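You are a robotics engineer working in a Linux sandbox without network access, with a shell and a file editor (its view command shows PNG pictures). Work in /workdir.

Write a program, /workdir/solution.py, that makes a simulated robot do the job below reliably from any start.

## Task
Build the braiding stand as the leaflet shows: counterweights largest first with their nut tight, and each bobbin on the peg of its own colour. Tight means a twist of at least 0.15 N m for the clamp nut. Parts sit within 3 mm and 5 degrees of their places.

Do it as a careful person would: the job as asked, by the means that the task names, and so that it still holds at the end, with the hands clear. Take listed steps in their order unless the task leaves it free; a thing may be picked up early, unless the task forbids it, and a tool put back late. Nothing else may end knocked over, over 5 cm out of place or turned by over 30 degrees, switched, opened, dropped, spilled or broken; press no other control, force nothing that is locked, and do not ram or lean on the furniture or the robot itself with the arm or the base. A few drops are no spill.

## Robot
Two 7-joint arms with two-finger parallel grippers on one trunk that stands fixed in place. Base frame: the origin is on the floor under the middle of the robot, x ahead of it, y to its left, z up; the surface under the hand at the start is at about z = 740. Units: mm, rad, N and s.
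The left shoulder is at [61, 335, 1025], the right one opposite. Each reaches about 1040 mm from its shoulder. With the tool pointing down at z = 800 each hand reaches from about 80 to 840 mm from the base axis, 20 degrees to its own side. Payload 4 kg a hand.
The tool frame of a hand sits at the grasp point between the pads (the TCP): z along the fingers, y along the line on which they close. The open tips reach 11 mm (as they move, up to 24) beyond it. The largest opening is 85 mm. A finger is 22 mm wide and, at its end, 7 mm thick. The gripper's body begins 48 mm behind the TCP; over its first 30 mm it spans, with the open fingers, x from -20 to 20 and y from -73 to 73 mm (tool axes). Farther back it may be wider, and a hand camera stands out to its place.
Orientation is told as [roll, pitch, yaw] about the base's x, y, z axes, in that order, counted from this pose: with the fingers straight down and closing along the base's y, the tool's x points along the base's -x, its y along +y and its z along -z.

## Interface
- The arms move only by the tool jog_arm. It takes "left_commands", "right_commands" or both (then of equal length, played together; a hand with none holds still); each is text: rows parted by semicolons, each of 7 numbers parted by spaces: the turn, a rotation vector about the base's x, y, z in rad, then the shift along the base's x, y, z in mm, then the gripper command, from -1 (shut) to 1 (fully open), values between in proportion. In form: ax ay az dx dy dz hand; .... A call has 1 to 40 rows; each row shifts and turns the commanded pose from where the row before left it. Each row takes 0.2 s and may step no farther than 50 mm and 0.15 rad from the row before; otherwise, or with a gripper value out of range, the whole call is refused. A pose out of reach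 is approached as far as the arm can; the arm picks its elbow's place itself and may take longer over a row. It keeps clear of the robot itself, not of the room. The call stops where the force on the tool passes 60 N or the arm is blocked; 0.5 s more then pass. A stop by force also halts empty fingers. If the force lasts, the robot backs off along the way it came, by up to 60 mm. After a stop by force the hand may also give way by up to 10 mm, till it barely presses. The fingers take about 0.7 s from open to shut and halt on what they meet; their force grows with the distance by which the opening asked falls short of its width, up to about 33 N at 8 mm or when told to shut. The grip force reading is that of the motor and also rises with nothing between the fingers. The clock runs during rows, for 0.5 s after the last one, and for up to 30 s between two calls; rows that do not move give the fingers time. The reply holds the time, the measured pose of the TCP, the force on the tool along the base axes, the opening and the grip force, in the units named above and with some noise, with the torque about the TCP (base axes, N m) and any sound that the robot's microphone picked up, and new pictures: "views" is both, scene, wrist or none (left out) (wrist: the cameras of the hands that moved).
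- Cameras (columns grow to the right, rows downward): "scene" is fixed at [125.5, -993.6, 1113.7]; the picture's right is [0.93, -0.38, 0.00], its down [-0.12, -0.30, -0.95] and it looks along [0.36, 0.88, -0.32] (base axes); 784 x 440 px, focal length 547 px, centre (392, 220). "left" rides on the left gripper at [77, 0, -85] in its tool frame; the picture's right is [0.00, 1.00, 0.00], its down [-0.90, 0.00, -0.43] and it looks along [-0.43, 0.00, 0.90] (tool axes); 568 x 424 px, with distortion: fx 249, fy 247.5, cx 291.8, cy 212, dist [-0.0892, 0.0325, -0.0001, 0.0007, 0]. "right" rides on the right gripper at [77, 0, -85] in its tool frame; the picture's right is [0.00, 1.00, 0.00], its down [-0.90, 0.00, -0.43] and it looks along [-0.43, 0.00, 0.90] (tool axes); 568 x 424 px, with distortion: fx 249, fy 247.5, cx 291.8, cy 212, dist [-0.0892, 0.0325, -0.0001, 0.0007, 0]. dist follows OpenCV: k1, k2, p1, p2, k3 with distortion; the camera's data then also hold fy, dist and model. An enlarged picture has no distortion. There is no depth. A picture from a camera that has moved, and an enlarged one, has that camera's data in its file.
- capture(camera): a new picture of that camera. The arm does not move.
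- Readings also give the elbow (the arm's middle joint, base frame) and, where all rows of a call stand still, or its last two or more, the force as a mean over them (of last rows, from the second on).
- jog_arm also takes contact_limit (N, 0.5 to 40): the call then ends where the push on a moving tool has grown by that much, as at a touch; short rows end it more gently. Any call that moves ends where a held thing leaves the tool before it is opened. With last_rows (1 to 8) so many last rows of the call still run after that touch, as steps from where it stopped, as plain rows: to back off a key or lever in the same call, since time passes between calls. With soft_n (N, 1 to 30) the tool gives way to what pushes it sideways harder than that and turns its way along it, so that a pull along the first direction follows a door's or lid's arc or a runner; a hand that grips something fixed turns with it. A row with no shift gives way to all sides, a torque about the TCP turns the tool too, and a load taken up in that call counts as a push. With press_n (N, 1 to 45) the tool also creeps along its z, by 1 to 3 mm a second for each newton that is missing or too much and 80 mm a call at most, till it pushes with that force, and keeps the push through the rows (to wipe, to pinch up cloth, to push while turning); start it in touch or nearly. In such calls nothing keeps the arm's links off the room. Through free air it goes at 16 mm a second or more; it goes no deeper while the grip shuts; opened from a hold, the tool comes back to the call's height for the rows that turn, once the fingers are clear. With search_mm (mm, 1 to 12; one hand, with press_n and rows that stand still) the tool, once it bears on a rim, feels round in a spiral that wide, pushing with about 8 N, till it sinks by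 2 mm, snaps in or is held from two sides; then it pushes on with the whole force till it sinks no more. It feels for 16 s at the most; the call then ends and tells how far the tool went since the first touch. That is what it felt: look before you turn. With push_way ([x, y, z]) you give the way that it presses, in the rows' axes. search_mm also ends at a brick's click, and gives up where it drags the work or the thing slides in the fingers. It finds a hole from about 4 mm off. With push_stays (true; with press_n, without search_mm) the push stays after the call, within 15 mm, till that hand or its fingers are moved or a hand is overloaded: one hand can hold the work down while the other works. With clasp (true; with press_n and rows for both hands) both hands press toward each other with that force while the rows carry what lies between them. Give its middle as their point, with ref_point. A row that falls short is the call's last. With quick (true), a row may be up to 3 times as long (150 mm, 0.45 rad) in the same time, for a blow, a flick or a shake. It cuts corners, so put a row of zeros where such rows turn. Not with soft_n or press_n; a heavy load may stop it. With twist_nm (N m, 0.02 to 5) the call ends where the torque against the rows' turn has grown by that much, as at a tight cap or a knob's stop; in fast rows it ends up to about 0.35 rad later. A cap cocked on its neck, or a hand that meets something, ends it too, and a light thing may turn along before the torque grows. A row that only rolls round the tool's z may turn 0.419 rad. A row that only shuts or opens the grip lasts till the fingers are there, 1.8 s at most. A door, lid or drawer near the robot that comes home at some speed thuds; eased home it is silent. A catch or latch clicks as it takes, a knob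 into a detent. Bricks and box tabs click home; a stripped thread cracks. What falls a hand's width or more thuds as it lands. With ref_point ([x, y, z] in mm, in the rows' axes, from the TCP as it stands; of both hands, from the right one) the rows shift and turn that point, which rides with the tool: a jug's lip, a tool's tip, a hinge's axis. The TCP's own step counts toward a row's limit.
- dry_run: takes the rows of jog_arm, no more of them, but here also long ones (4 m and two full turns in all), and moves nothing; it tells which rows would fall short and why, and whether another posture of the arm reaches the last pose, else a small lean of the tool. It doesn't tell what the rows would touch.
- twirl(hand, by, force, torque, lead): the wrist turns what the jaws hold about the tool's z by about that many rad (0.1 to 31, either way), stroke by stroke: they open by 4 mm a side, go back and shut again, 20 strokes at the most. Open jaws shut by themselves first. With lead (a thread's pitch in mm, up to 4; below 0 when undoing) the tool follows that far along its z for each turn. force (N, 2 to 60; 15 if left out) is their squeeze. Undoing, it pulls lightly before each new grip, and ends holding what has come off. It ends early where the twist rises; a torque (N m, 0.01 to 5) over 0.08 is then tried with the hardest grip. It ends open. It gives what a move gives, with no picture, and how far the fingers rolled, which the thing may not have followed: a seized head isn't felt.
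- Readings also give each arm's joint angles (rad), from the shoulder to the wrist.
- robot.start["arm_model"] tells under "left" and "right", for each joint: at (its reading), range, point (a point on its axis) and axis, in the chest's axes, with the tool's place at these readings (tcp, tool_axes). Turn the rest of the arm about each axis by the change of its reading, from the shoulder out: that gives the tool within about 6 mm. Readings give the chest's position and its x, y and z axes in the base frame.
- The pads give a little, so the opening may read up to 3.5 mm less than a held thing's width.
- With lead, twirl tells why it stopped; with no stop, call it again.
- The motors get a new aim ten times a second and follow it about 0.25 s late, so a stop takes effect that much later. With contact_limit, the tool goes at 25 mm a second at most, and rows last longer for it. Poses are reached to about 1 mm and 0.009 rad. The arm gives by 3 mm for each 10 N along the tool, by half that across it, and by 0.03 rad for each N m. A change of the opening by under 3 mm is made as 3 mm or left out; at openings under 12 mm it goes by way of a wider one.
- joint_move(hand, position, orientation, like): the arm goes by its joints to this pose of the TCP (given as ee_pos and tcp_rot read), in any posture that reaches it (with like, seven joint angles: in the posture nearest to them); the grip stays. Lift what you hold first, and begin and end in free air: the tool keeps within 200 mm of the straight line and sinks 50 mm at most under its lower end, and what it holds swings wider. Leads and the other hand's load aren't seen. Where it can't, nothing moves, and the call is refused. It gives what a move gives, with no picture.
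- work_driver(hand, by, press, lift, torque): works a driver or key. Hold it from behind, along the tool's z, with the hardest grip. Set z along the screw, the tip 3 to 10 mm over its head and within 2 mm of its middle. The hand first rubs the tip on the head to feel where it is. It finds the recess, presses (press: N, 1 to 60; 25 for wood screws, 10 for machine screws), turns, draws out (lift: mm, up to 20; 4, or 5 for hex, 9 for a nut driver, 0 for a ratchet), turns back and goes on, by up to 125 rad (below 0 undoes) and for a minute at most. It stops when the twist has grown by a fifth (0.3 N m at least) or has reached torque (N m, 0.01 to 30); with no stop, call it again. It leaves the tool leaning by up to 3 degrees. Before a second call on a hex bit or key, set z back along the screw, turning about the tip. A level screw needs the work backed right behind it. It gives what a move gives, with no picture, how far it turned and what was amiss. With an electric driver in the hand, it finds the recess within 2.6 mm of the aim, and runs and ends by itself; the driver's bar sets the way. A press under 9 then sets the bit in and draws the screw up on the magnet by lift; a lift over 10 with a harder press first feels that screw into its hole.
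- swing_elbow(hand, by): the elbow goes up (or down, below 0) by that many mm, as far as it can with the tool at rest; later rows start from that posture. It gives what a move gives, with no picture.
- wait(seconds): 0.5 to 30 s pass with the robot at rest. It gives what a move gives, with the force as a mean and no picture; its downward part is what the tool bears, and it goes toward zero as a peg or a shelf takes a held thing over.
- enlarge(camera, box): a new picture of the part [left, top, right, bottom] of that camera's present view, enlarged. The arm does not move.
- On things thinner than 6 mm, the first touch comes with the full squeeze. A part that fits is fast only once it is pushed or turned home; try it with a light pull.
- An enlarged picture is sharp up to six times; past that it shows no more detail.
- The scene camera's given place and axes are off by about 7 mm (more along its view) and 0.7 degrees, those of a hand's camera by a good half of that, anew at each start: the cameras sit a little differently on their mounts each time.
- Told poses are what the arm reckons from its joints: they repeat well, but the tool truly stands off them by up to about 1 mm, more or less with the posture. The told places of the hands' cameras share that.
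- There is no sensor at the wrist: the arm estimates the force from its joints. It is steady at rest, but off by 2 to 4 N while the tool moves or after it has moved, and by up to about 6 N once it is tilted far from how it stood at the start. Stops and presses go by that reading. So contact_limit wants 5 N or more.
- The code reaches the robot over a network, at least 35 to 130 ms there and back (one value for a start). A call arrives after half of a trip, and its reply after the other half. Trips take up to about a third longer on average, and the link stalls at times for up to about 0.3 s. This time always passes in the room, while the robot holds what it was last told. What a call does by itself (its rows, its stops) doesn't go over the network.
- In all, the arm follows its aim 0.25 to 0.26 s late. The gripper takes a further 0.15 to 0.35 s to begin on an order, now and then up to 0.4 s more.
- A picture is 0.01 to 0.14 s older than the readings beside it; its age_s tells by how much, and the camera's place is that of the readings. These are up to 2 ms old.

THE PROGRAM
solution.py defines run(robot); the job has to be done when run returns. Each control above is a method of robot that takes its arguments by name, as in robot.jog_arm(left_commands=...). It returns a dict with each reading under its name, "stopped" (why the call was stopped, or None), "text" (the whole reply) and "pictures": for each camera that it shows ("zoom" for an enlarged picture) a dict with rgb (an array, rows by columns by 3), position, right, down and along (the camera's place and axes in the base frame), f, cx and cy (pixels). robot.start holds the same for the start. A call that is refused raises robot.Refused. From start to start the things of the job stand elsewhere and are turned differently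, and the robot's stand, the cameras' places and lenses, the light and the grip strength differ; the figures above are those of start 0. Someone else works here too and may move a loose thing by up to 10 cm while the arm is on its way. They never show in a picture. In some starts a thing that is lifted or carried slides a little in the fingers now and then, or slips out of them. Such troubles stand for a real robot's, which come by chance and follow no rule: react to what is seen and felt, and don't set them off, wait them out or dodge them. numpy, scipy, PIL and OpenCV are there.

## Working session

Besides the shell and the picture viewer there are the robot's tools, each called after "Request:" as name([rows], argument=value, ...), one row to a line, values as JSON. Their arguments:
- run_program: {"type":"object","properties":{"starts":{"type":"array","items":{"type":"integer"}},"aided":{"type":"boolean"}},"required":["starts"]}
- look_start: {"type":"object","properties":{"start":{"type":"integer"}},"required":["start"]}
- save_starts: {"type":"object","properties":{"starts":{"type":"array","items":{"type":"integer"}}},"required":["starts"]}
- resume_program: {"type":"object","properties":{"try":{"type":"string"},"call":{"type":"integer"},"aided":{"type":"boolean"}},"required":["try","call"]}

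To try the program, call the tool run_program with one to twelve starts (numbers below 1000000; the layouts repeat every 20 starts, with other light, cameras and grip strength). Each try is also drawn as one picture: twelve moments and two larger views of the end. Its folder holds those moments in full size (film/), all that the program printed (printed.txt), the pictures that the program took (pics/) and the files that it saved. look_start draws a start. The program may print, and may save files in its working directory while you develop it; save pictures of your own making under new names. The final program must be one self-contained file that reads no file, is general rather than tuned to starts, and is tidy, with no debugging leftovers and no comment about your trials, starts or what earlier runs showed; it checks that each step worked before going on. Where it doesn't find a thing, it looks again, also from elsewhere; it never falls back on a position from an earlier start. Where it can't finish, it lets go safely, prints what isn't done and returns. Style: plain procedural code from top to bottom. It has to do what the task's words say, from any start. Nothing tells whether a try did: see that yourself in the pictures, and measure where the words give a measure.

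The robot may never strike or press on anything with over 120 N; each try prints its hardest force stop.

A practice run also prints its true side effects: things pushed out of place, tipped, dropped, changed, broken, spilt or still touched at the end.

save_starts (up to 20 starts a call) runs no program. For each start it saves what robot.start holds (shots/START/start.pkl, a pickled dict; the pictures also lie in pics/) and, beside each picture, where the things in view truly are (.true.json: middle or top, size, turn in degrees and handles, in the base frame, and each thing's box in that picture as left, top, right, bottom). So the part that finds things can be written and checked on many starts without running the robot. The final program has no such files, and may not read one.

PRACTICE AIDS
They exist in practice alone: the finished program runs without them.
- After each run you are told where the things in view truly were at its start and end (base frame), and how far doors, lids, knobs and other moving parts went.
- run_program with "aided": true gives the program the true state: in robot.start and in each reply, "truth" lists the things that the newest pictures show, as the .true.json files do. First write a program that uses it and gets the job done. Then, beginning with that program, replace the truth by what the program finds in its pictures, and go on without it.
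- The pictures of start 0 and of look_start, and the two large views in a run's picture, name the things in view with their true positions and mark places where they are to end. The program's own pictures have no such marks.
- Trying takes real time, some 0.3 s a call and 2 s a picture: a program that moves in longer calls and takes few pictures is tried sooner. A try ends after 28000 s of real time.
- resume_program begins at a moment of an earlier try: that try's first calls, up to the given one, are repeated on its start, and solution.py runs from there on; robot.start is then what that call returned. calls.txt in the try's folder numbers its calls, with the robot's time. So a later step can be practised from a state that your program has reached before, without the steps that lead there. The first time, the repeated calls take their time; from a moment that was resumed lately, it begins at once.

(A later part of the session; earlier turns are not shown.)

```bash
cd /workdir; cat dev/p2_vision.py
```

```text
# ---------------------------------------------------------------- pictures
def measured_tool(reply, hand):
    turned = Rotation.from_euler("xyz", reply[hand + "_tcp_rot"]).as_matrix()
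    return np.array(reply[hand + "_ee_pos"], float), turned @ TOOL_DOWN


def mounted(view, mount):
    """The view with its camera at this offset (mm and mrad) from the nominal mount."""
    position, axes = view["tool"]
    turned = Rotation.from_rotvec(np.asarray(mount[3:]) / 1000).as_matrix()
    return {**view, "origin": position + axes @ (CAMERA_AT + mount[:3]), "axes": axes @ turned @ CAMERA_AXES}


def project(view, points):
    local = (np.asarray(points, float) - view["origin"]) @ view["axes"]
    depth = np.maximum(local[..., 2], 1.0)
    x, y = np.clip(local[..., 0] / depth, -3, 3), np.clip(local[..., 1] / depth, -3, 3)
    k1, k2, p1, p2, k3 = view["dist"]
    r2 = x * x + y * y
    scale = 1 + r2 * (k1 + r2 * (k2 + r2 * k3))
    u = x * scale + 2 * p1 * x * y + p2 * (r2 + 2 * x * x)
    v = y * scale + p1 * (r2 + 2 * y * y) + 2 * p2 * x * y
    return np.stack([view["cx"] - 0.5 + view["f"] * u, view["cy"] - 0.5 + view["fy"] * v], -1)


def sample(image, pixels, how=cv2.INTER_LINEAR):
    pixels = np.asarray(pixels, np.float32)
    grid = pixels.reshape(-1, pixels.shape[-2], 2)
    return cv2.remap(image, grid[..., 0], grid[..., 1], how).reshape(pixels.shape[:-1] + image.shape[2:])


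def hide(view, points, margin=2):
    """Marks the part of the picture that the hull of these points covers."""
    hull = cv2.convexHull(np.round(project(view, points)).clip(-5000, 5000).astype(np.int32))
    cv2.fillConvexPoly(view["free"], hull, 0.0)
    cv2.polylines(view["free"], [hull], True, 0.0, 2 * margin + 1)


def copy_of(view):
    """A copy of a view in which more may be hidden."""
    return {**view, "free": view["free"].copy(), "shares": {}}


def make_view(reply, hand, picture):
    """A hand camera's picture with its geometry and the part of it that the fingers leave free."""
    view = {"hand": hand, "reply": reply, "tool": measured_tool(reply, hand), "f": picture["f"], "cx": picture["cx"],
            "fy": picture.get("fy", picture["f"]), "cy": picture["cy"], "dist": picture.get("dist", [0.0] * 5),
            "image": cv2.GaussianBlur(np.asarray(picture["rgb"], np.float32), (0, 0), 0.7)}
    view = {**mounted(view, ARM[hand]["mount"]), "shares": {}}
    view["free"] = np.zeros(view["image"].shape[:2], np.float32)
    view["free"][3:-3, 3:-3] = 1
    position, axes = view["tool"]
    for block in hand_blocks(reply[hand + "_finger_gap"]):
        hide(view, position + block_points(block, 25) @ axes.T, 3 if ARM[hand]["calibrated"] else 14)
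    return view


def tint(view):
    """Per pixel: log red over green, log blue over green and log green, all against the table top."""
    if "tint" not in view:
        logs = np.log(view["image"] + 8)
        tints = np.dstack([logs[..., 0] - logs[..., 1], logs[..., 2] - logs[..., 1], logs[..., 1]])
        seen = tints[::3, ::3][view["free"][::3, ::3] > 0]
        pale = seen[(abs(seen[:, 0] - 0.04) < 0.13) & (seen[:, 1] > -0.24) & (seen[:, 1] < 0) & (seen[:, 2] > 4.6)]
        arm = ARM[view["hand"]]
        if len(pale) > 0.12 * len(seen) or "white" not in arm:
            pale = pale if len(pale) > 50 else seen
            arm["white"] = np.median(pale[pale[:, 2] >= np.percentile(pale[:, 2], 45)], 0)
        view["tint"] = (tints - arm["white"]).astype(np.float32)
    return view["tint"]


def thread_shares(tints):
    """How much each of these tints looks like each of the threads."""
    tints, pure = tints[..., :2] - np.float32(FLANGE), np.float32(list(THREADS.values())) - np.float32(FLANGE)
    strength = np.clip(tints @ pure.T / (pure ** 2).sum(1), 0, 1.1)
    misses = np.linalg.norm(tints[..., None, :] - strength[..., None] * pure, axis=-1)
    return (misses == misses.min(-1, keepdims=True)) * ramp(misses, 0.25, 0.1) * ramp(strength, 0.25, 0.75)


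def material(view, name):
    """How much each pixel looks like this material, from 0 to 1."""
    if name not in view["shares"]:
        r, b, v = np.moveaxis(tint(view), 2, 0)
        if name == "table":
            share = ramp(abs(r), 0.10, 0.06) * ramp(b, -0.14, -0.08) * ramp(b, 0.07, 0.04) * ramp(v, -0.75, -0.55)
        elif name == "wood":
            share = (ramp(r, 0.03, 0.09) * ramp(r, 0.34, 0.27) * ramp(b, -0.05, -0.11) * ramp(b, -0.55, -0.42)
                     * ramp(v, -0.95, -0.7))
        elif name == "brass":
            glare = ramp(b, -0.05, -0.14) * ramp(r, 0.07, 0.03) * ramp(v, -0.1, 0.0)
            share = np.maximum(ramp(b + 0.3 * r, -0.24, -0.36) * ramp(r, 0.38, 0.3) * ramp(r, -0.2, -0.1), glare)
        elif name == "walnut":
            share = (ramp(r, 0.07, 0.14) * ramp(r, 0.5, 0.4) * ramp(b, -0.32, -0.22) * ramp(b, 0.12, 0.04)
                     * ramp(v, -0.4, -0.55))
        elif name == "slate":
            share = ramp(r, 0.05, 0.0) * ramp(r, -0.25, -0.15) * ramp(b - r, 0.04, 0.09) * ramp(v, -0.2, -0.35)
        elif name == "black":
            share = ramp(v, -0.6, -0.85) * ramp(abs(r), 0.16, 0.1) * ramp(abs(b - 0.06), 0.26, 0.18)
        elif name in PATCHES:
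            share = ramp(np.hypot(r - PATCHES[name][0], b - PATCHES[name][1]), 0.33, 0.2)
        else:
            share = thread_shares(tint(view))[..., list(THREADS).index(name.removesuffix(" thread"))]
        view["shares"][name] = (share * view["free"]).astype(np.float32)
    return view["shares"][name]


def share_at(view, name, points):
    """The share of the material among those of the points that are in sight, and how many of them are."""
    pixels = project(view, points)
    seen = sample(view["free"], pixels).sum(-1)
    return sample(material(view, name), pixels).sum(-1) / np.maximum(seen, 1), seen / pixels.shape[-2]


def edges_near(view, outline, span):
    """Looks across an outline for the nearest strong edge: its pixels, the normals, and which are usable."""
    points, tangents = outline
    pixels = project(view, points)
    along = project(view, points + 0.05 * tangents) - pixels
    along /= np.maximum(np.linalg.norm(along, axis=1), 1e-9)[:, None]
    normals = np.c_[-along[:, 1], along[:, 0]]
    steps = np.arange(-span - 1, span + 1.01, 0.5)
    lines = pixels[:, None] + steps[None, :, None] * normals[:, None]
    colours = sample(view["image"], lines, cv2.INTER_CUBIC)
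    slope = np.linalg.norm(colours[:, 2:] - colours[:, :-2], axis=2)
    before, here, after = slope[:, :-2], slope[:, 1:-1], slope[:, 2:]
    merit = here * ((here >= before) & (here >= after)) * (1 - 0.5 * (steps[2:-2] / span) ** 2)
    rows, best = np.arange(len(points)), merit.argmax(1)
    a, b, c = before[rows, best], here[rows, best], after[rows, best]
    found = pixels + (steps[best + 2] + 0.25 * (a - c) / np.minimum(a - 2 * b + c, -1e-3))[:, None] * normals
    in_sight = sample(view["free"], pixels) > 0.99
    return found, normals, in_sight & (merit[rows, best] > 4) & (sample(view["free"], found) > 0.99), in_sight


def fit_outline(views, outline, guess, spread, spans, placed=None):
    """Fits the numbers of outline(numbers, view) to the edges in the views, held loosely to the guess.

    Returns the numbers, the share of the outline in sight that lies on an edge, and the share in sight."""
    guess, spread = np.array(guess, float), np.array(spread, float)
    placed = placed or (lambda numbers, view: view)
    numbers = guess.copy()

    def misses(trial):
        return np.concatenate([((project(placed(trial, view), outline(trial, view)[0]) - found) * normals).sum(1)[ok]
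                               for view, (found, normals, ok, _) in zip(views, seen)])

    def costs(trial):
        scaled = misses(trial) / max(0.4, span / 5)
        return np.r_[np.sign(scaled) * np.sqrt(np.log1p(scaled ** 2)), 3 * (trial - guess) / spread]

    for span in spans:
        seen = [edges_near(placed(numbers, view), outline(numbers, view), span) for view in views]
        numbers = least_squares(costs, numbers, x_scale=np.minimum(spread, 1), max_nfev=25).x
    in_sight = np.concatenate([s[3] for s in seen])
    on_edge = (abs(misses(numbers)) < max(0.9, spans[-1] / 3)).sum()
    return numbers, on_edge / max(in_sight.sum(), 1), in_sight.mean()


# ---------------------------------------------------------------- finding things
def with_grid(view):
    """A copy of the view with a level grid over the part of the table that it shows, and the leaflet hidden."""
    view = copy_of(view)
    if WORLD["leaflet"] is not None:
        corners = [(s * LEAFLET_HALF_WIDTH, v) for s in (-1, 1) for v in np.linspace(0, LEAFLET_LENGTH, 12)]
        points = leaflet_points(WORLD["leaflet"], corners)
        points = points[(points - view["origin"]) @ view["axes"][:, 2] > 30]
        if len(points) > 2:
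            hide(view, points, 0)
    view["grid"] = np.stack(np.meshgrid(np.arange(120, 1000, 20.0), np.arange(-820, 900, 20.0), indexing="ij"), -1)
    shown = view["grid"][sample(view["free"], grid_pixels(view, 20)) > 0]
    shown = shown if len(shown) else view["origin"][None, :2]
    spans = [np.arange(low - 50, high + 50, GRID) for low, high in zip(shown.min(0), shown.max(0))]
    view["grid"] = np.stack(np.meshgrid(*spans, indexing="ij"), -1)
    return view


def grid_pixels(view, height):
    cells = np.dstack([view["grid"], np.full(view["grid"].shape[:2], WORLD["table"] + height)])
    pixels, rays = project(view, cells).astype(np.float32), cells - view["origin"]
    pixels[np.linalg.norm(rays, axis=2) > np.minimum(-2.0 * rays[..., 2], 750)] = -10
    return pixels


def plan_pixels(view, height):
    """Where the cells of the grid, at this height over the table, lie in the picture."""
    if ("plan", height) not in view:
        view["plan", height] = grid_pixels(view, height)
    return view["plan", height]


def plan_share(view, name, height, stencil, least_seen=0.6):
    """At each cell: the share of a material under a stencil laid there."""
    pixels, stencil = plan_pixels(view, height), stencil.astype(np.float32) / stencil.sum()
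    seen = cv2.filter2D(sample(view["free"], pixels), -1, stencil, borderType=cv2.BORDER_CONSTANT)
    share = cv2.filter2D(sample(material(view, name), pixels), -1, stencil, borderType=cv2.BORDER_CONSTANT)
    return np.clip(share / np.maximum(seen, least_seen), 0, 1)


def ring(inner, outer):
    steps = GRID * np.arange(-int(outer / GRID), int(outer / GRID) + 1)
    radius = np.hypot(steps[:, None], steps[None, :])
    return (radius >= inner) & (radius <= outer)


def peaks(view, score, least, spacing, most=12):
    score, found = score.copy(), []
    while len(found) < most and score.max() > least:
        i, j = np.unravel_index(score.argmax(), score.shape)
        found.append((np.array([*view["grid"][i, j], WORLD["table"]]), float(score[i, j])))
        cv2.circle(score, (int(j), int(i)), int(spacing / GRID), 0.0, -1)
    return found


def base_outline(pose, colours=tuple(PATCHES), holes=tuple(LEG_PLACES)):
    parts = [circle([*peg_place(colour), 0.3], PATCH_RADIUS, 36) for colour in colours]
    points, tangents = joined(parts + [circle([*place, 0.0], 6.0, 16) for place in holes])
    axes = turn_z(pose[3])
    return pose[:3] + points @ axes.T, tangents @ axes.T


def find_base(views):
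    """The base's pose from its ring of coloured patches, or None."""
    deck, spots = WORLD["table"] + BASE_HEIGHT, []
    for view in map(with_grid, views):
        for colour in PATCHES:
            score = plan_share(view, colour, BASE_HEIGHT, ring(0, 21), 0.8)
            spots += [(colour, place[:2]) for place, _ in peaks(view, score, 0.3, 40, 3)]
    best, best_count = None, 2
    for colour, place in spots:
        for yaw in np.arange(0, 360, 3.0):
            axes = turn_z(yaw)[:2, :2]
            middle = place - axes @ peg_place(colour)
            misses = [(c, apart(middle + axes @ peg_place(c), p)) for c, p in spots]
            count = sum(max([1 - miss / 30 for c, miss in misses if c == name and miss < 20], default=0)
                        for name in PATCHES)
            if count > best_count:
                best, best_count = np.array([*middle, deck, wrap(yaw)]), count
    return best


def leaflet_points(pose, places):
    """Places on the leaflet (across, up the sheet) for poses (x, y, yaw) of the middle of its lower edge."""
    pose, places, lean = np.asarray(pose, float)[..., None, :], np.asarray(places, float), np.radians(LEAFLET_LEAN)
    back, across, yaw = places[:, 1] * np.cos(lean), places[:, 0], np.radians(pose[..., 2])
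    x = pose[..., 0] + back * np.cos(yaw) - across * np.sin(yaw)
    y = pose[..., 1] + back * np.sin(yaw) + across * np.cos(yaw)
    return np.stack([x, y, np.broadcast_to(WORLD["table"] + 3 + places[:, 1] * np.sin(lean), x.shape)], -1)


def find_leaflet(views):
    """The leaflet's pose from the pattern of its drawings and blanks, or None."""
    def spots(discs):
        return [(u + r * du, v + r * dv) for u, v, r in discs for du, dv in ((1, 0), (-1, 0), (0, 1), (0, -1))]

    def scores(poses):
        sums = np.zeros((2, 2, len(poses)))
        for view in views:
            r, b, v = np.moveaxis(tint(view), 2, 0)
            paper = ramp(v, -0.6, -0.4) * ramp(abs(r), 0.1, 0.05) * ramp(b, -0.05, 0.0) * view["free"]
            ink = ramp(r, 0.04, 0.1) * ramp(v, -0.1, -0.3) * view["free"]
            for row, (image, discs) in enumerate(((ink, LEAFLET_DRAWINGS), (paper, LEAFLET_BLANKS))):
                pixels = project(view, leaflet_points(poses, spots(discs)))
                sums[row] += [sample(image.astype(np.float32), pixels).sum(1), sample(view["free"], pixels).sum(1)]
        return np.prod(sums[:, 0] / (sums[:, 1] + 12), axis=0)

    pose, score = best_pose(scores, [WORLD["base"][0] + 230, WORLD["base"][1], 0],
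                            [([130, 240, 36], [10, 15, 6]), ([12, 15, 6], [3, 3, 1.5])])
    return pose if score > 0.25 else None


def find_table_edge(views):
    """How far ahead of the robot the table begins."""
    xs = np.arange(100, WORLD["base"][0], 5.0)
    strips = np.array([[(x, y, WORLD["table"]) for y in range(-400, 401, 20)] for x in xs])
    shares, seen = np.moveaxis([share_at(view, "table", strips) for view in views], 1, 0)
    return min([*xs[(shares * seen).sum(0) > 0.4 * seen.sum(0) + 0.01], WORLD["base"][0] - BASE_RADIUS])


def thread_votes(view, foot):
    """How much of each thread colour shows on the side of a bobbin that stands here."""
    toward = bearing(view["origin"] - foot)
    side = np.vstack([circle(foot + z * UP, 16.5, 9, toward - 50, toward + 50)[0] for z in range(7, 30, 3)])
    rays = view["origin"] - side
    at_flange = side + rays * ((foot[2] + 33 - side[:, 2]) / rays[:, 2])[:, None]
    side = side[np.linalg.norm(at_flange[:, :2] - foot[:2], axis=1) > 18.5]
    if len(side) == 0:
        return dict.fromkeys(THREADS, 0.0)
    pixels = project(view, side)
    votes = thread_shares(sample(tint(view), pixels)) * sample(view["free"], pixels)[:, None]
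< truncated lines 290-349 >
..."walnut", (-20, 20, -10, 10), (-45, 45, -11, -10), (-45, 45, 10, 11))
    return body * np.sqrt(sides[0] * sides[1]) * (0.5 + 0.25 * (ends[0] + ends[1]))


def slot_points(slot):
    return np.array([(RACK_PITCH * (slot - 1.5), 0, z) for z in range(30, 185, 15)])


def rack_merit(view, poses):
    def share(name, points):
        value, seen = share_at(view, name, placed_at(poses, points))
        return value * ramp(seen, 0.2, 0.6)

    rims = np.vstack([patch(-102, 102, y, y + 6, RACK_HEIGHT, 14) for y in (-22, 16)])
    sides = [share("table", patch(-100, 100, y, y + 4, 8, 20)) for y in (-44, 40)]
    legs = np.sort([share("wood", slot_points(slot)) for slot in range(4)], axis=0)
    count = max(1, sum(job["kind"] == "leg" for job in WORLD["jobs"]))
    return np.sqrt(share("slate", rims) * np.sqrt(sides[0] * sides[1])) * legs[-count:].mean(0)


def find_bars(view):
    found = []
    for kind, name, height, radius, merit, reach in (("rail", "walnut", 11, 11, rail_merit, 24),
                                                     ("rack", "slate", RACK_HEIGHT, 22, rack_merit, 84)):
        score = plan_share(view, name, height, ring(0, radius))
        score *= ramp(plan_share(view, "table", height, ring(2 * radius, 3 * radius)), 0.2, 0.55)
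        for at, _ in peaks(view, score, 0.4, 2 * reach + 20, 6):
            starts = [[*(at + along * heading(yaw) + across * heading(yaw + 90))[:2], yaw] for yaw in range(0, 180, 6)
                      for along in np.linspace(-reach, reach, 15) for across in (-radius / 3, 0, radius / 3)]
            pose, s = best_pose(lambda poses: merit(view, poses), starts[merit(view, starts).argmax()],
                                [([8, 8, 6], [2, 2, 2])])
            if s > 0.45:
                found.append({"kind": kind, "at": np.array([*pose[:2], WORLD["table"]]), "yaw": pose[2], "score": s})
    return found


def find_parts(view):
    """The loose parts that a wide picture shows on the table, best first."""
    view, found = with_grid(view), []
    for part in sorted(find_round_parts(view) + find_bars(view), key=lambda part: -part["score"]):
        on_table = apart(part["at"], WORLD["base"]) > BASE_RADIUS + 5 and part["at"][0] > WORLD["edge"]
        if on_table and all(apart(part["at"], other["at"]) > 22 for other in found):
            found.append({"yaw": 0.0, "lean": 0.0, **part})
    for rack in [part for part in found if part["kind"] == "rack"][:1]:
        for slot in range(4):
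            points = placed_at([*rack["at"][:2], rack["yaw"]], slot_points(slot))
            wood, seen = share_at(view, "wood", points)
            if wood > 0.55 and seen > 0.5:
                foot = np.array([*points[0, :2], WORLD["table"] + RACK_HEIGHT - TENON])
                found.append({"kind": "leg", "at": foot, "yaw": 0.0, "lean": 0.0, "score": rack["score"]})
    return found


# ---------------------------------------------------------------- measuring things closely
def barrel(eye, radius, low, high, count):
    """The two sides of an upright cylinder as the eye sees them, and the near part of its lower rim."""
    toward, half = bearing(eye), np.degrees(np.arccos(min(radius / np.hypot(*eye[:2]), 0.98)))
    feet = [radius * heading(toward + side * half) for side in (-1, 1)]
    sides = [segment(foot + low * UP, foot + high * UP, count) for foot in feet]
    return sides + [circle(low * UP, radius, int(radius), toward - half, toward + half)]


def part_outline(kind, eye):
    """The edges of a part that an eye above it sees, all in the part's own axes."""
    r, h, away = RADIUS[kind], HEIGHT[kind], bearing(eye) + 180
    if kind == "leg":
        return joined([circle((h - 2) * UP, 7, 12, away - 90, away + 90), circle(h * UP, 5, 10, away + 90, away + 270),
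                       circle(LEG_SHOULDER * UP, r, 14, away + 70, away + 290)]
                      + barrel(eye, 6.8, LEG_SHOULDER, h - 2, 16)[:2] + barrel(eye, 9.7, TENON, LEG_SHOULDER, 16))
    if kind == "rail":
        corners = np.array([(47, r, h), (-47, r, h), (-47, -r, h), (47, -r, h)])
        sides = [segment(corners[k - 1], corners[k], 24 if k % 2 else 8) for k in range(4)]
        return joined(sides + [circle([x, 0, h], 7.75, 20) for x in (-33, 33)])
    if kind == "top":
        dots = [circle([*place, h + 0.4], 3.9, 18) for place in LEG_PLACES]
        return joined([circle(20.7 * UP, 77.8, 48), circle(15.2 * UP, 21.9, 30)] + dots)
    if kind == "bobbin":
        rims = [barrel(eye, r, level, h, 1)[2] for level in (1, 32.5)]
        return joined([circle((h - 1.3) * UP, r, 40), circle(h * UP, 4.4, 20)] + rims + barrel(eye, 17.3, 8.2, 30, 5))
    if kind == "nut":
        a = np.radians(np.arange(0, 360, 5.0))
        rim = (11.9 + 0.6 * np.cos(12 * a))[:, None] * np.c_[np.cos(a), np.sin(a), 0 * a]
        along, near = np.roll(rim, -1, 0) - np.roll(rim, 1, 0), np.argsort(-rim @ eye)[:30]
        levels = np.where(np.isin(np.arange(len(rim)), near), 6, h)[:, None]
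        upper = h if np.hypot(*eye[:2]) > 0.3 * abs(eye[2]) else 6
        return joined([(rim + levels * UP, along), (rim[near] + upper * UP, along[near]), circle(h * UP, 3.1, 16)])
    return joined([circle(h * UP, r - 0.45, 48), circle(h * UP, 3.3, 16)] + barrel(eye, r - 0.2, 0.3, h, 1))


def edge_strength(view, points, tangents):
    """For each of many outlines, how strong the picture's edges along it are."""
    if "slopes" not in view:
        soft = cv2.GaussianBlur(view["image"], (0, 0), 0.8)
        view["slopes"] = [cv2.Sobel(soft, -1, *order, scale=1 / 8) for order in ((1, 0), (0, 1))]
    pixels = project(view, points)
    along = project(view, points + 0.05 * tangents) - pixels
    along /= np.maximum(np.linalg.norm(along, axis=-1, keepdims=True), 1e-9)
    slope = sample(view["slopes"][1], pixels) * along[..., :1] - sample(view["slopes"][0], pixels) * along[..., 1:]
    free = sample(view["free"], pixels)
    return (np.tanh(np.linalg.norm(slope, axis=-1) / 12) * free).sum(-1) / (free.sum(-1) + 0.2 * free.shape[-1])


def fit_part(view, kind, foot, axes, stages, spread, pivot=0.0):
    """Where a part stands in a picture, near a guess: its foot, its axes and the share of its outline on edges.

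    It is sought by a shift (mm) and a turn (degrees) about its point at the pivot's height; both count along the
    level axes of the hand: ahead, along the closing line, and up."""
    frame = turn_z(bearing(view["tool"][1][:, 1]) - 90)

    def pose(numbers):
        turned = Rotation.from_rotvec(np.radians(numbers[..., 3:]) @ frame.T).as_matrix() @ axes
        return foot + pivot * (axes[:, 2] - turned[..., 2]) + numbers[..., :3] @ frame.T, turned

    def outline(numbers, view):
        place, turned = pose(numbers)
        points, tangents = part_outline(kind, (view["origin"] - place) @ turned)
        return place + points @ turned.T, tangents @ turned.T

    def merit(trials):
        places, turns = pose(trials)
        eye = (view["origin"] - foot) @ axes
        points, tangents = [local @ turns.transpose(0, 2, 1) for local in part_outline(kind, eye)]
        nearness = 1 - 0.006 * np.linalg.norm(trials[:, :3], axis=1)
        return edge_strength(view, places[:, None] + points, tangents) * nearness

    start = best_pose(merit, np.zeros(6), stages)[0]
    numbers, on_edge, in_sight = fit_outline([view], outline, start, spread, (3, 2, 2))
    return *pose(numbers), on_edge * ramp(in_sight, 0.1, 0.3)


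def hide_part(view, kind, foot, axes, margin=2):
    hide(view, foot + part_points(kind) @ axes.T, margin)


def refit_base(view, held=None, spans=(6, 4, 2.5)):
    """Takes the base's pose anew from a picture; tells whether its patches and holes are near where they were."""
    view = copy_of(view)
    for part in WORLD["built"]:
        hide_part(view, part["kind"], on_base(*part["seat"]), turn_z(WORLD["base"][3]))
    if held is not None:
        hide_part(view, *held)
    pose, on_edge, in_sight = fit_outline([view], lambda pose, _: base_outline(pose), WORLD["base"], [4, 4, 0.3, 2],
                                          spans)
    if on_edge > 0.6 and in_sight > 0.08:
        WORLD["base"] = pose
    return on_edge > 0.6 or in_sight <= 0.08


# ---------------------------------------------------------------- parts that have fallen
def telling_material(job):
    return job["label"] + " thread" if job["kind"] == "bobbin" else MADE_OF[job["kind"]]


def unexplained(view, job, things):
    """A copy of the view without what could be taken for the job's part: these things, and some of the base."""
    view, name = with_grid(view), telling_material(job)
    for thing in things:
        if thing["kind"] != "rack":
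            hide_part(view, thing["kind"], thing["at"], axes_of(thing))
        elif name == "black":
            box = np.vstack([patch(-112, 112, -27, 27, z, 300) for z in (0, RACK_HEIGHT)])
            hide(view, placed_at([*thing["at"][:2], thing["yaw"]], box))
    for colour in PATCHES:
        foot = on_base(*peg_place(colour))
        hide(view, np.vstack([circle(foot + z * UP, 4, 8)[0] for z in (0, PEG_HEIGHT)]))
    alike = copy_of(view)
    if name == "walnut":
        hide(alike, np.vstack([circle(on_base(0, 0, z), BASE_RADIUS, 40)[0] for z in (0, -BASE_HEIGHT)]))
    elif name == "black":
        for place in LEG_PLACES:
            hide(alike, circle(on_base(*place), 7, 12)[0])
    for colour in {"brass": ("yellow", "orange"), job["label"] + " thread": (job["label"],)}.get(name, ()):
        hide(alike, circle(on_base(*peg_place(colour)), PATCH_RADIUS, 24)[0])
    body, telling = material(view, MADE_OF[job["kind"]]), material(alike, name)
    doubt = material(view, name) - telling
    view["shares"][name] = telling
    view["evidence"] = np.dstack([2 * body - view["free"], 2 * telling + doubt - view["free"], view["free"] - doubt])
    return view


def stray_places(view, job):
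    """Where an unexplained view shows patches of the part's material on the table or the base, the largest first."""
    kind = job["kind"]
    score = plan_share(view, telling_material(job), 15, ring(0, 0.55 * min(RADIUS[kind], HEIGHT[kind], 14)))
    grounded = plan_share(view, "table", 15, ring(RADIUS[kind] + 12, RADIUS[kind] + 42), 0.3) > 0.35
    grounded |= np.linalg.norm(view["grid"] - WORLD["base"][:2], axis=2) < BASE_RADIUS + 20
    grounded &= view["grid"][..., 0] > WORLD["edge"]
    count, blobs = cv2.connectedComponents(cv2.dilate(np.uint8(score > 0.6), np.ones((5, 5), np.uint8)))
    least, most = {"leg": (150, 5000), "top": (500, 20000), "nut": (45, 900)}.get(kind, (45, 2500))
    cells = [view["grid"][blobs == k] for k in range(1, count) if grounded[blobs == k].mean() > 0.5]
    return [np.array([*blob.mean(0), WORLD["table"] + 15])
            for blob in sorted(cells, key=len, reverse=True) if least < len(blob) < most]


def overlap(views, kind, middles, axes):
    """For each pose of a part: how much of the unexplained views speaks for it, less what speaks against it, and how
    much of them it covers."""
    points, areas = facets(kind)
    channel = (abs(points[:, 2]) < HEIGHT[kind] / 2 - FLANGE_HEIGHT) | (kind != "bobbin")
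    places, normals = middles[:, None] + points @ axes.transpose(0, 2, 1), areas @ axes.transpose(0, 2, 1)
    merit, covered = 0.0, 0.0
    for view in views:
        rays = view["origin"] - places
        sizes = np.maximum((normals * rays).sum(-1), 0) / np.linalg.norm(rays, axis=-1) ** 3
        evidence = sample(view["evidence"], project(view, places))
        merit = merit + (sizes * np.where(channel, evidence[..., 1], evidence[..., 0])).sum(1)
        covered = covered + (sizes * evidence[..., 2]).sum(1)
    return merit, covered


def resting_poses(kind, numbers, columns):
    """For rows of (x, y, yaw, lean, roll): the middles and axes of a part that rests so on the table or on the
    columns. A leg that is nearly upright stands in a hole."""
    axes = Rotation.from_euler("ZYX", numbers[:, 2:], degrees=True).as_matrix()
    points = np.float32(part_mesh(kind, 12)[:, ::2].reshape(-1, 3) @ axes.transpose(0, 2, 1))
    ground = np.full(points.shape[:2], WORLD["table"], np.float32)
    for x, y, radius, top in columns:
        over = np.hypot(points[..., 0] + numbers[:, :1] - x, points[..., 1] + numbers[:, 1:2] - y) < radius - 2
        ground[over] = np.maximum(ground[over], top)
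    heights = (ground - points[..., 2]).max(1) - TENON * (kind == "leg") * (numbers[:, 3] < 25)
    return np.c_[numbers[:, :2], np.maximum(heights, WORLD["table"] + depth_below(kind, axes))], axes


def match_shape(views, kind, columns, low, high):
    """The resting pose within these bounds that covers the part best in the views, and how well (up to 1). What is
    found first is also tried turned over."""
    def merits(numbers):
        return overlap(views, kind, *resting_poses(kind, numbers, columns))

    def evolved(starts):
        return differential_evolution(lambda numbers: -merits(numbers.T)[0], list(zip(low, high)), init=starts,
                                      maxiter=50, tol=0, polish=False, seed=0, vectorized=True, updating="deferred").x

    chance = np.random.default_rng(0)
    trials = chance.uniform(low, high, (8, 500, 5))
    merit, covered = np.hstack([merits(batch) for batch in trials])
    x, y, yaw, lean, roll = best = evolved(trials.reshape(-1, 5)[np.argsort(-merit - 0.7 * covered)[:70]])
    turned = [[x, y, yaw, 0, 0], [x, y, yaw, 0, 90]] if kind == "rail" else [[x, y, wrap(yaw + 180), 180 - lean, 0]]
    options = np.array([evolved(chance.normal(start, [4, 4, 8, 8, 8], (30, 5)).clip(low, high))
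                        for start in [best, *turned]])
    merit, covered = merits(options)
    return options[merit.argmax()], merit.max() / (covered[merit.argmax()] + 0.001)


def fit_fallen(views, kind, near, columns):
    """The part as a loose thing, from unexplained views of a place near which it lies."""
    reach, most_lean = {"leg": (70, 140), "nut": (25, 180), "bobbin": (30, 100)}.get(kind, (40, 55))
    most_roll = 95 if kind == "rail" else 0.01
    columns = columns[np.linalg.norm(columns[:, :2] - near[:2], axis=1) < columns[:, 2] + reach + 90]
    numbers, score = match_shape(views, kind, columns, [*(near[:2] - reach), -200, 0, -most_roll],
                                 [*(near[:2] + reach), 200, most_lean, most_roll])
    (middle,), _ = resting_poses(kind, numbers[None], columns)
    yaw, lean, roll = numbers[2], numbers[3], abs(numbers[4])
    lean = lean if lean > (2.5 if kind == "leg" else 7) or 10 < roll < 60 else 0.0
    if kind == "bobbin" and lean > 80 and heading(yaw) @ middle > 0:
        yaw, lean = yaw + 180, 180 - lean
    foot = middle - HEIGHT[kind] / 2 * turn_z(yaw) @ turn_y(lean)[:, 2]
    for level in (WORLD["table"], WORLD["base"][2]):
        foot[2] = level if not lean and abs(foot[2] - level) < 4 else foot[2]
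    return {"kind": kind, "at": foot, "yaw": yaw, "lean": lean, "on edge": roll > 60, "score": score}
```

```bash
cd /workdir; sed -n 288,352p dev/p2_vision.py; cat dev/tfall.py; cat dev/x_drop.py
```

```text
    pixels = project(view, side)
    votes = thread_shares(sample(tint(view), pixels)) * sample(view["free"], pixels)[:, None]
    return dict(zip(THREADS, votes.sum(0)))


def find_round_parts(view):
    found = []
    for kind in WEIGHTS:
        r, h = RADIUS[kind], HEIGHT[kind] - 2
        score = plan_share(view, "brass", h, ring(r - 7, r - 1)) * plan_share(view, "brass", h, ring(5, r))
        score *= (1 - plan_share(view, "brass", h, ring(r + 2, r + 6))) ** 2
        score *= ramp(plan_share(view, "table", h, ring(r + 5, r + 13)), 0.15, 0.6)
        found += [{"kind": kind, "at": at, "score": s} for at, s in peaks(view, score, 0.4, 40, 4)]
    h = HEIGHT["nut"] - 3
    score = plan_share(view, "black", h, ring(0, 11)) * (1 - plan_share(view, "black", h, ring(18, 26))) ** 2
    score *= ramp(plan_share(view, "table", h, ring(19, 28)), 0.3, 0.75)
    found += [{"kind": "nut", "at": at, "score": s} for at, s in peaks(view, score, 0.5, 40, 2)]
    h = HEIGHT["top"]
    score = plan_share(view, "wood", h, ring(26, 72)) * (1 - plan_share(view, "wood", h, ring(87, 100)))
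    score *= (1 - 0.7 * plan_share(view, "wood", h, ring(0, 16))) * (1 - plan_share(view, "walnut", h, ring(26, 72)))
    found += [{"kind": "top", "at": at, "score": s} for at, s in peaks(view, score, 0.55, 100, 1)]
    h = HEIGHT["bobbin"]
    light = sample(tint(view)[..., 2].copy(), plan_pixels(view, h))
    hole, face = [cv2.filter2D(light, -1, (k / k.sum()).astype(np.float32)) for k in (ring(0, 2.9), ring(7, 15))]
    score = plan_share(view, "wood", h, ring(7, 15), 0.9) * ramp(face - hole, 0.1, 0.7)
    score *= (1 - plan_share(view, "wood", h, ring(22, 30))) * ramp(plan_share(view, "table", h, ring(22, 34)), 0, 0.3)
    return found + [{"kind": "bobbin", "at": at, "score": s} for at, s in peaks(view, score, 0.4, 30)]


def patch(x_from, x_to, y_from, y_to, z, spacing):
    """Points that fill a level rectangle."""
    return np.array([(x, y, z) for x in np.linspace(x_from, x_to, 2 + int((x_to - x_from) / spacing))
                     for y in np.linspace(y_from, y_to, 2 + int((y_to - y_from) / spacing))])


def placed_at(poses, points):
    """Points given in a thing's own axes, for each of its poses (x, y, yaw) on the table."""
    poses = np.asarray(poses, float)[..., None, :]
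    c, s = np.cos(np.radians(poses[..., 2])), np.sin(np.radians(poses[..., 2]))
    x, y = poses[..., 0] + c * points[:, 0] - s * points[:, 1], poses[..., 1] + s * points[:, 0] + c * points[:, 1]
    return np.stack([x, y, np.broadcast_to(WORLD["table"] + points[:, 2], x.shape)], -1)


def best_pose(merit, guess, stages):
    """The pose with the highest merit on ever finer lattices round the guess, and that merit."""
    for reach, step in stages:
        axes = [centre + np.arange(-r, r + 0.01, s) for centre, r, s in zip(guess, reach, step)]
        poses = np.stack(np.meshgrid(*axes), -1).reshape(-1, len(guess))
        merits = merit(poses)
        guess = poses[merits.argmax()]
    return guess, float(merits.max())


def rail_merit(view, poses):
    def share(name, *rectangles):
        points = np.vstack([patch(*rectangle, 11, 9) for rectangle in rectangles])
        value, seen = share_at(view, name, placed_at(poses, points))
        return value * ramp(seen, 0.3, 0.7)

    sides = [share("table", (-40, 40, y, y + 5)) for y in (-26, 21)]
    ends = [share("table", (x, x + 5, -10, 10)) for x in (-59, 54)]
    body = share("walnut", (-20, 20, -10, 10), (-45, 45, -11, -10), (-45, 45, 10, 11))
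    return body * np.sqrt(sides[0] * sides[1]) * (0.5 + 0.25 * (ends[0] + ends[1]))


exec(open('/workdir/dev/ol.py').read())
import re,os
def cases(runs):
    for run in runs:
        d='/workdir/runs/'+run; L=None; states=sorted(int(f[-7:-4]) for f in glob.glob(d+'/state_[0-9]*.pkl')); k=0
        lines=open(d+'/dev.txt').read().split('\n'); look=None; last=0
        for l in lines:
            if 'look at' in l: look=np.array(re.search(r'at \[([^]]*)\]',l)[1].split(),float)
            if 'FALLEN' in l and 'TRUE' in l and 'round stand' not in l and float(re.search(r'score (\S+)',l)[1])>0.2:
                n=int(l[1:].split()[0]); st=max(s for s in states if s<=n)
                if run=='021_start0' and n>300: continue
                L=load_run(run,'%03d'%st); mid=np.array(re.search(r'mid \[([^]]*)\]',l)[1].split(),float)
                true=mid+np.array(re.search(r'TRUE d \[([^]]*)\]',l)[1].split(),float); tilt=float(l.split()[-1])
                calls=[c for c in L if st<c<=n]
                for c in calls[:-2]: note_sightings(view_of(L[c]))
                job=WORLD['jobs'][0]
                views=[unexplained(view_of(L[c]),job,known_things()) for c in calls[-2:]]
                yield run,n,job,views,look,true,tilt,l
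if __name__=='__main__':
  for run,n,job,views,look,true,tilt,l in cases(sys.argv[1:]):
    t0=time.time(); r=fit_fallen(views,job['kind'],look,obstacles())
    mid=r['at']+axes_of(r)[:,2]*HEIGHT[job['kind']]/2
    print(run[-7:],n,job['kind'],'old',re.search(r'yaw.*score \S+',l)[0],'| yaw %.0f lean %.0f (%.0f) score %.2f'%(r['yaw'],r['lean'],tilt,r['score']),(true-mid).round(1),'EDGE'*bool(r['on edge']),'%.0fs'%(time.time()-t0),flush=True)
_rng = np.random.default_rng(int(abs(sum(_START["left_ee_pos"])) * 10) + _SEED)
_dropped = set()
_play0 = play
def play(robot, hand, rows, views="none", **options):
    held = ARM[hand]["held"]; job = WORLD["jobs"][0] if WORLD.get("jobs") else None
    if held is not None and len(rows) > 6 and not options and job["name"] not in _dropped and np.hypot(*np.sum(rows, 0)[3:5]) > 60:
        _dropped.add(job["name"])
        if _rng.random() < _DROP.get(job["kind"], 0):
            k = int(_rng.integers(1, min(len(rows) - 2, 34))) if _rng.random() < 0.5 else int(_rng.integers(1, min(len(rows) - 2, 9)))
            first = commands(hand, rows[:k])[hand + "_commands"]
            ARM[hand]["gap"] = min(85, grip_width(job["kind"]) + 16)
            second = commands(hand, rows[k:k + 3])[hand + "_commands"]
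            noted(robot.jog_arm(**{hand + "_commands": first + "; " + second}, views="none"))
            dp("DROP INJECTED", job["name"], k, "of", len(rows))
            ARM[hand]["gap"] = 0.0
            return _play0(robot, hand, [np.zeros(6)])
    return _play0(robot, hand, rows, views, **options)
_list0 = list_jobs
def list_jobs():
    return [job for job in _list0() if job["kind"] in _KINDS]
```

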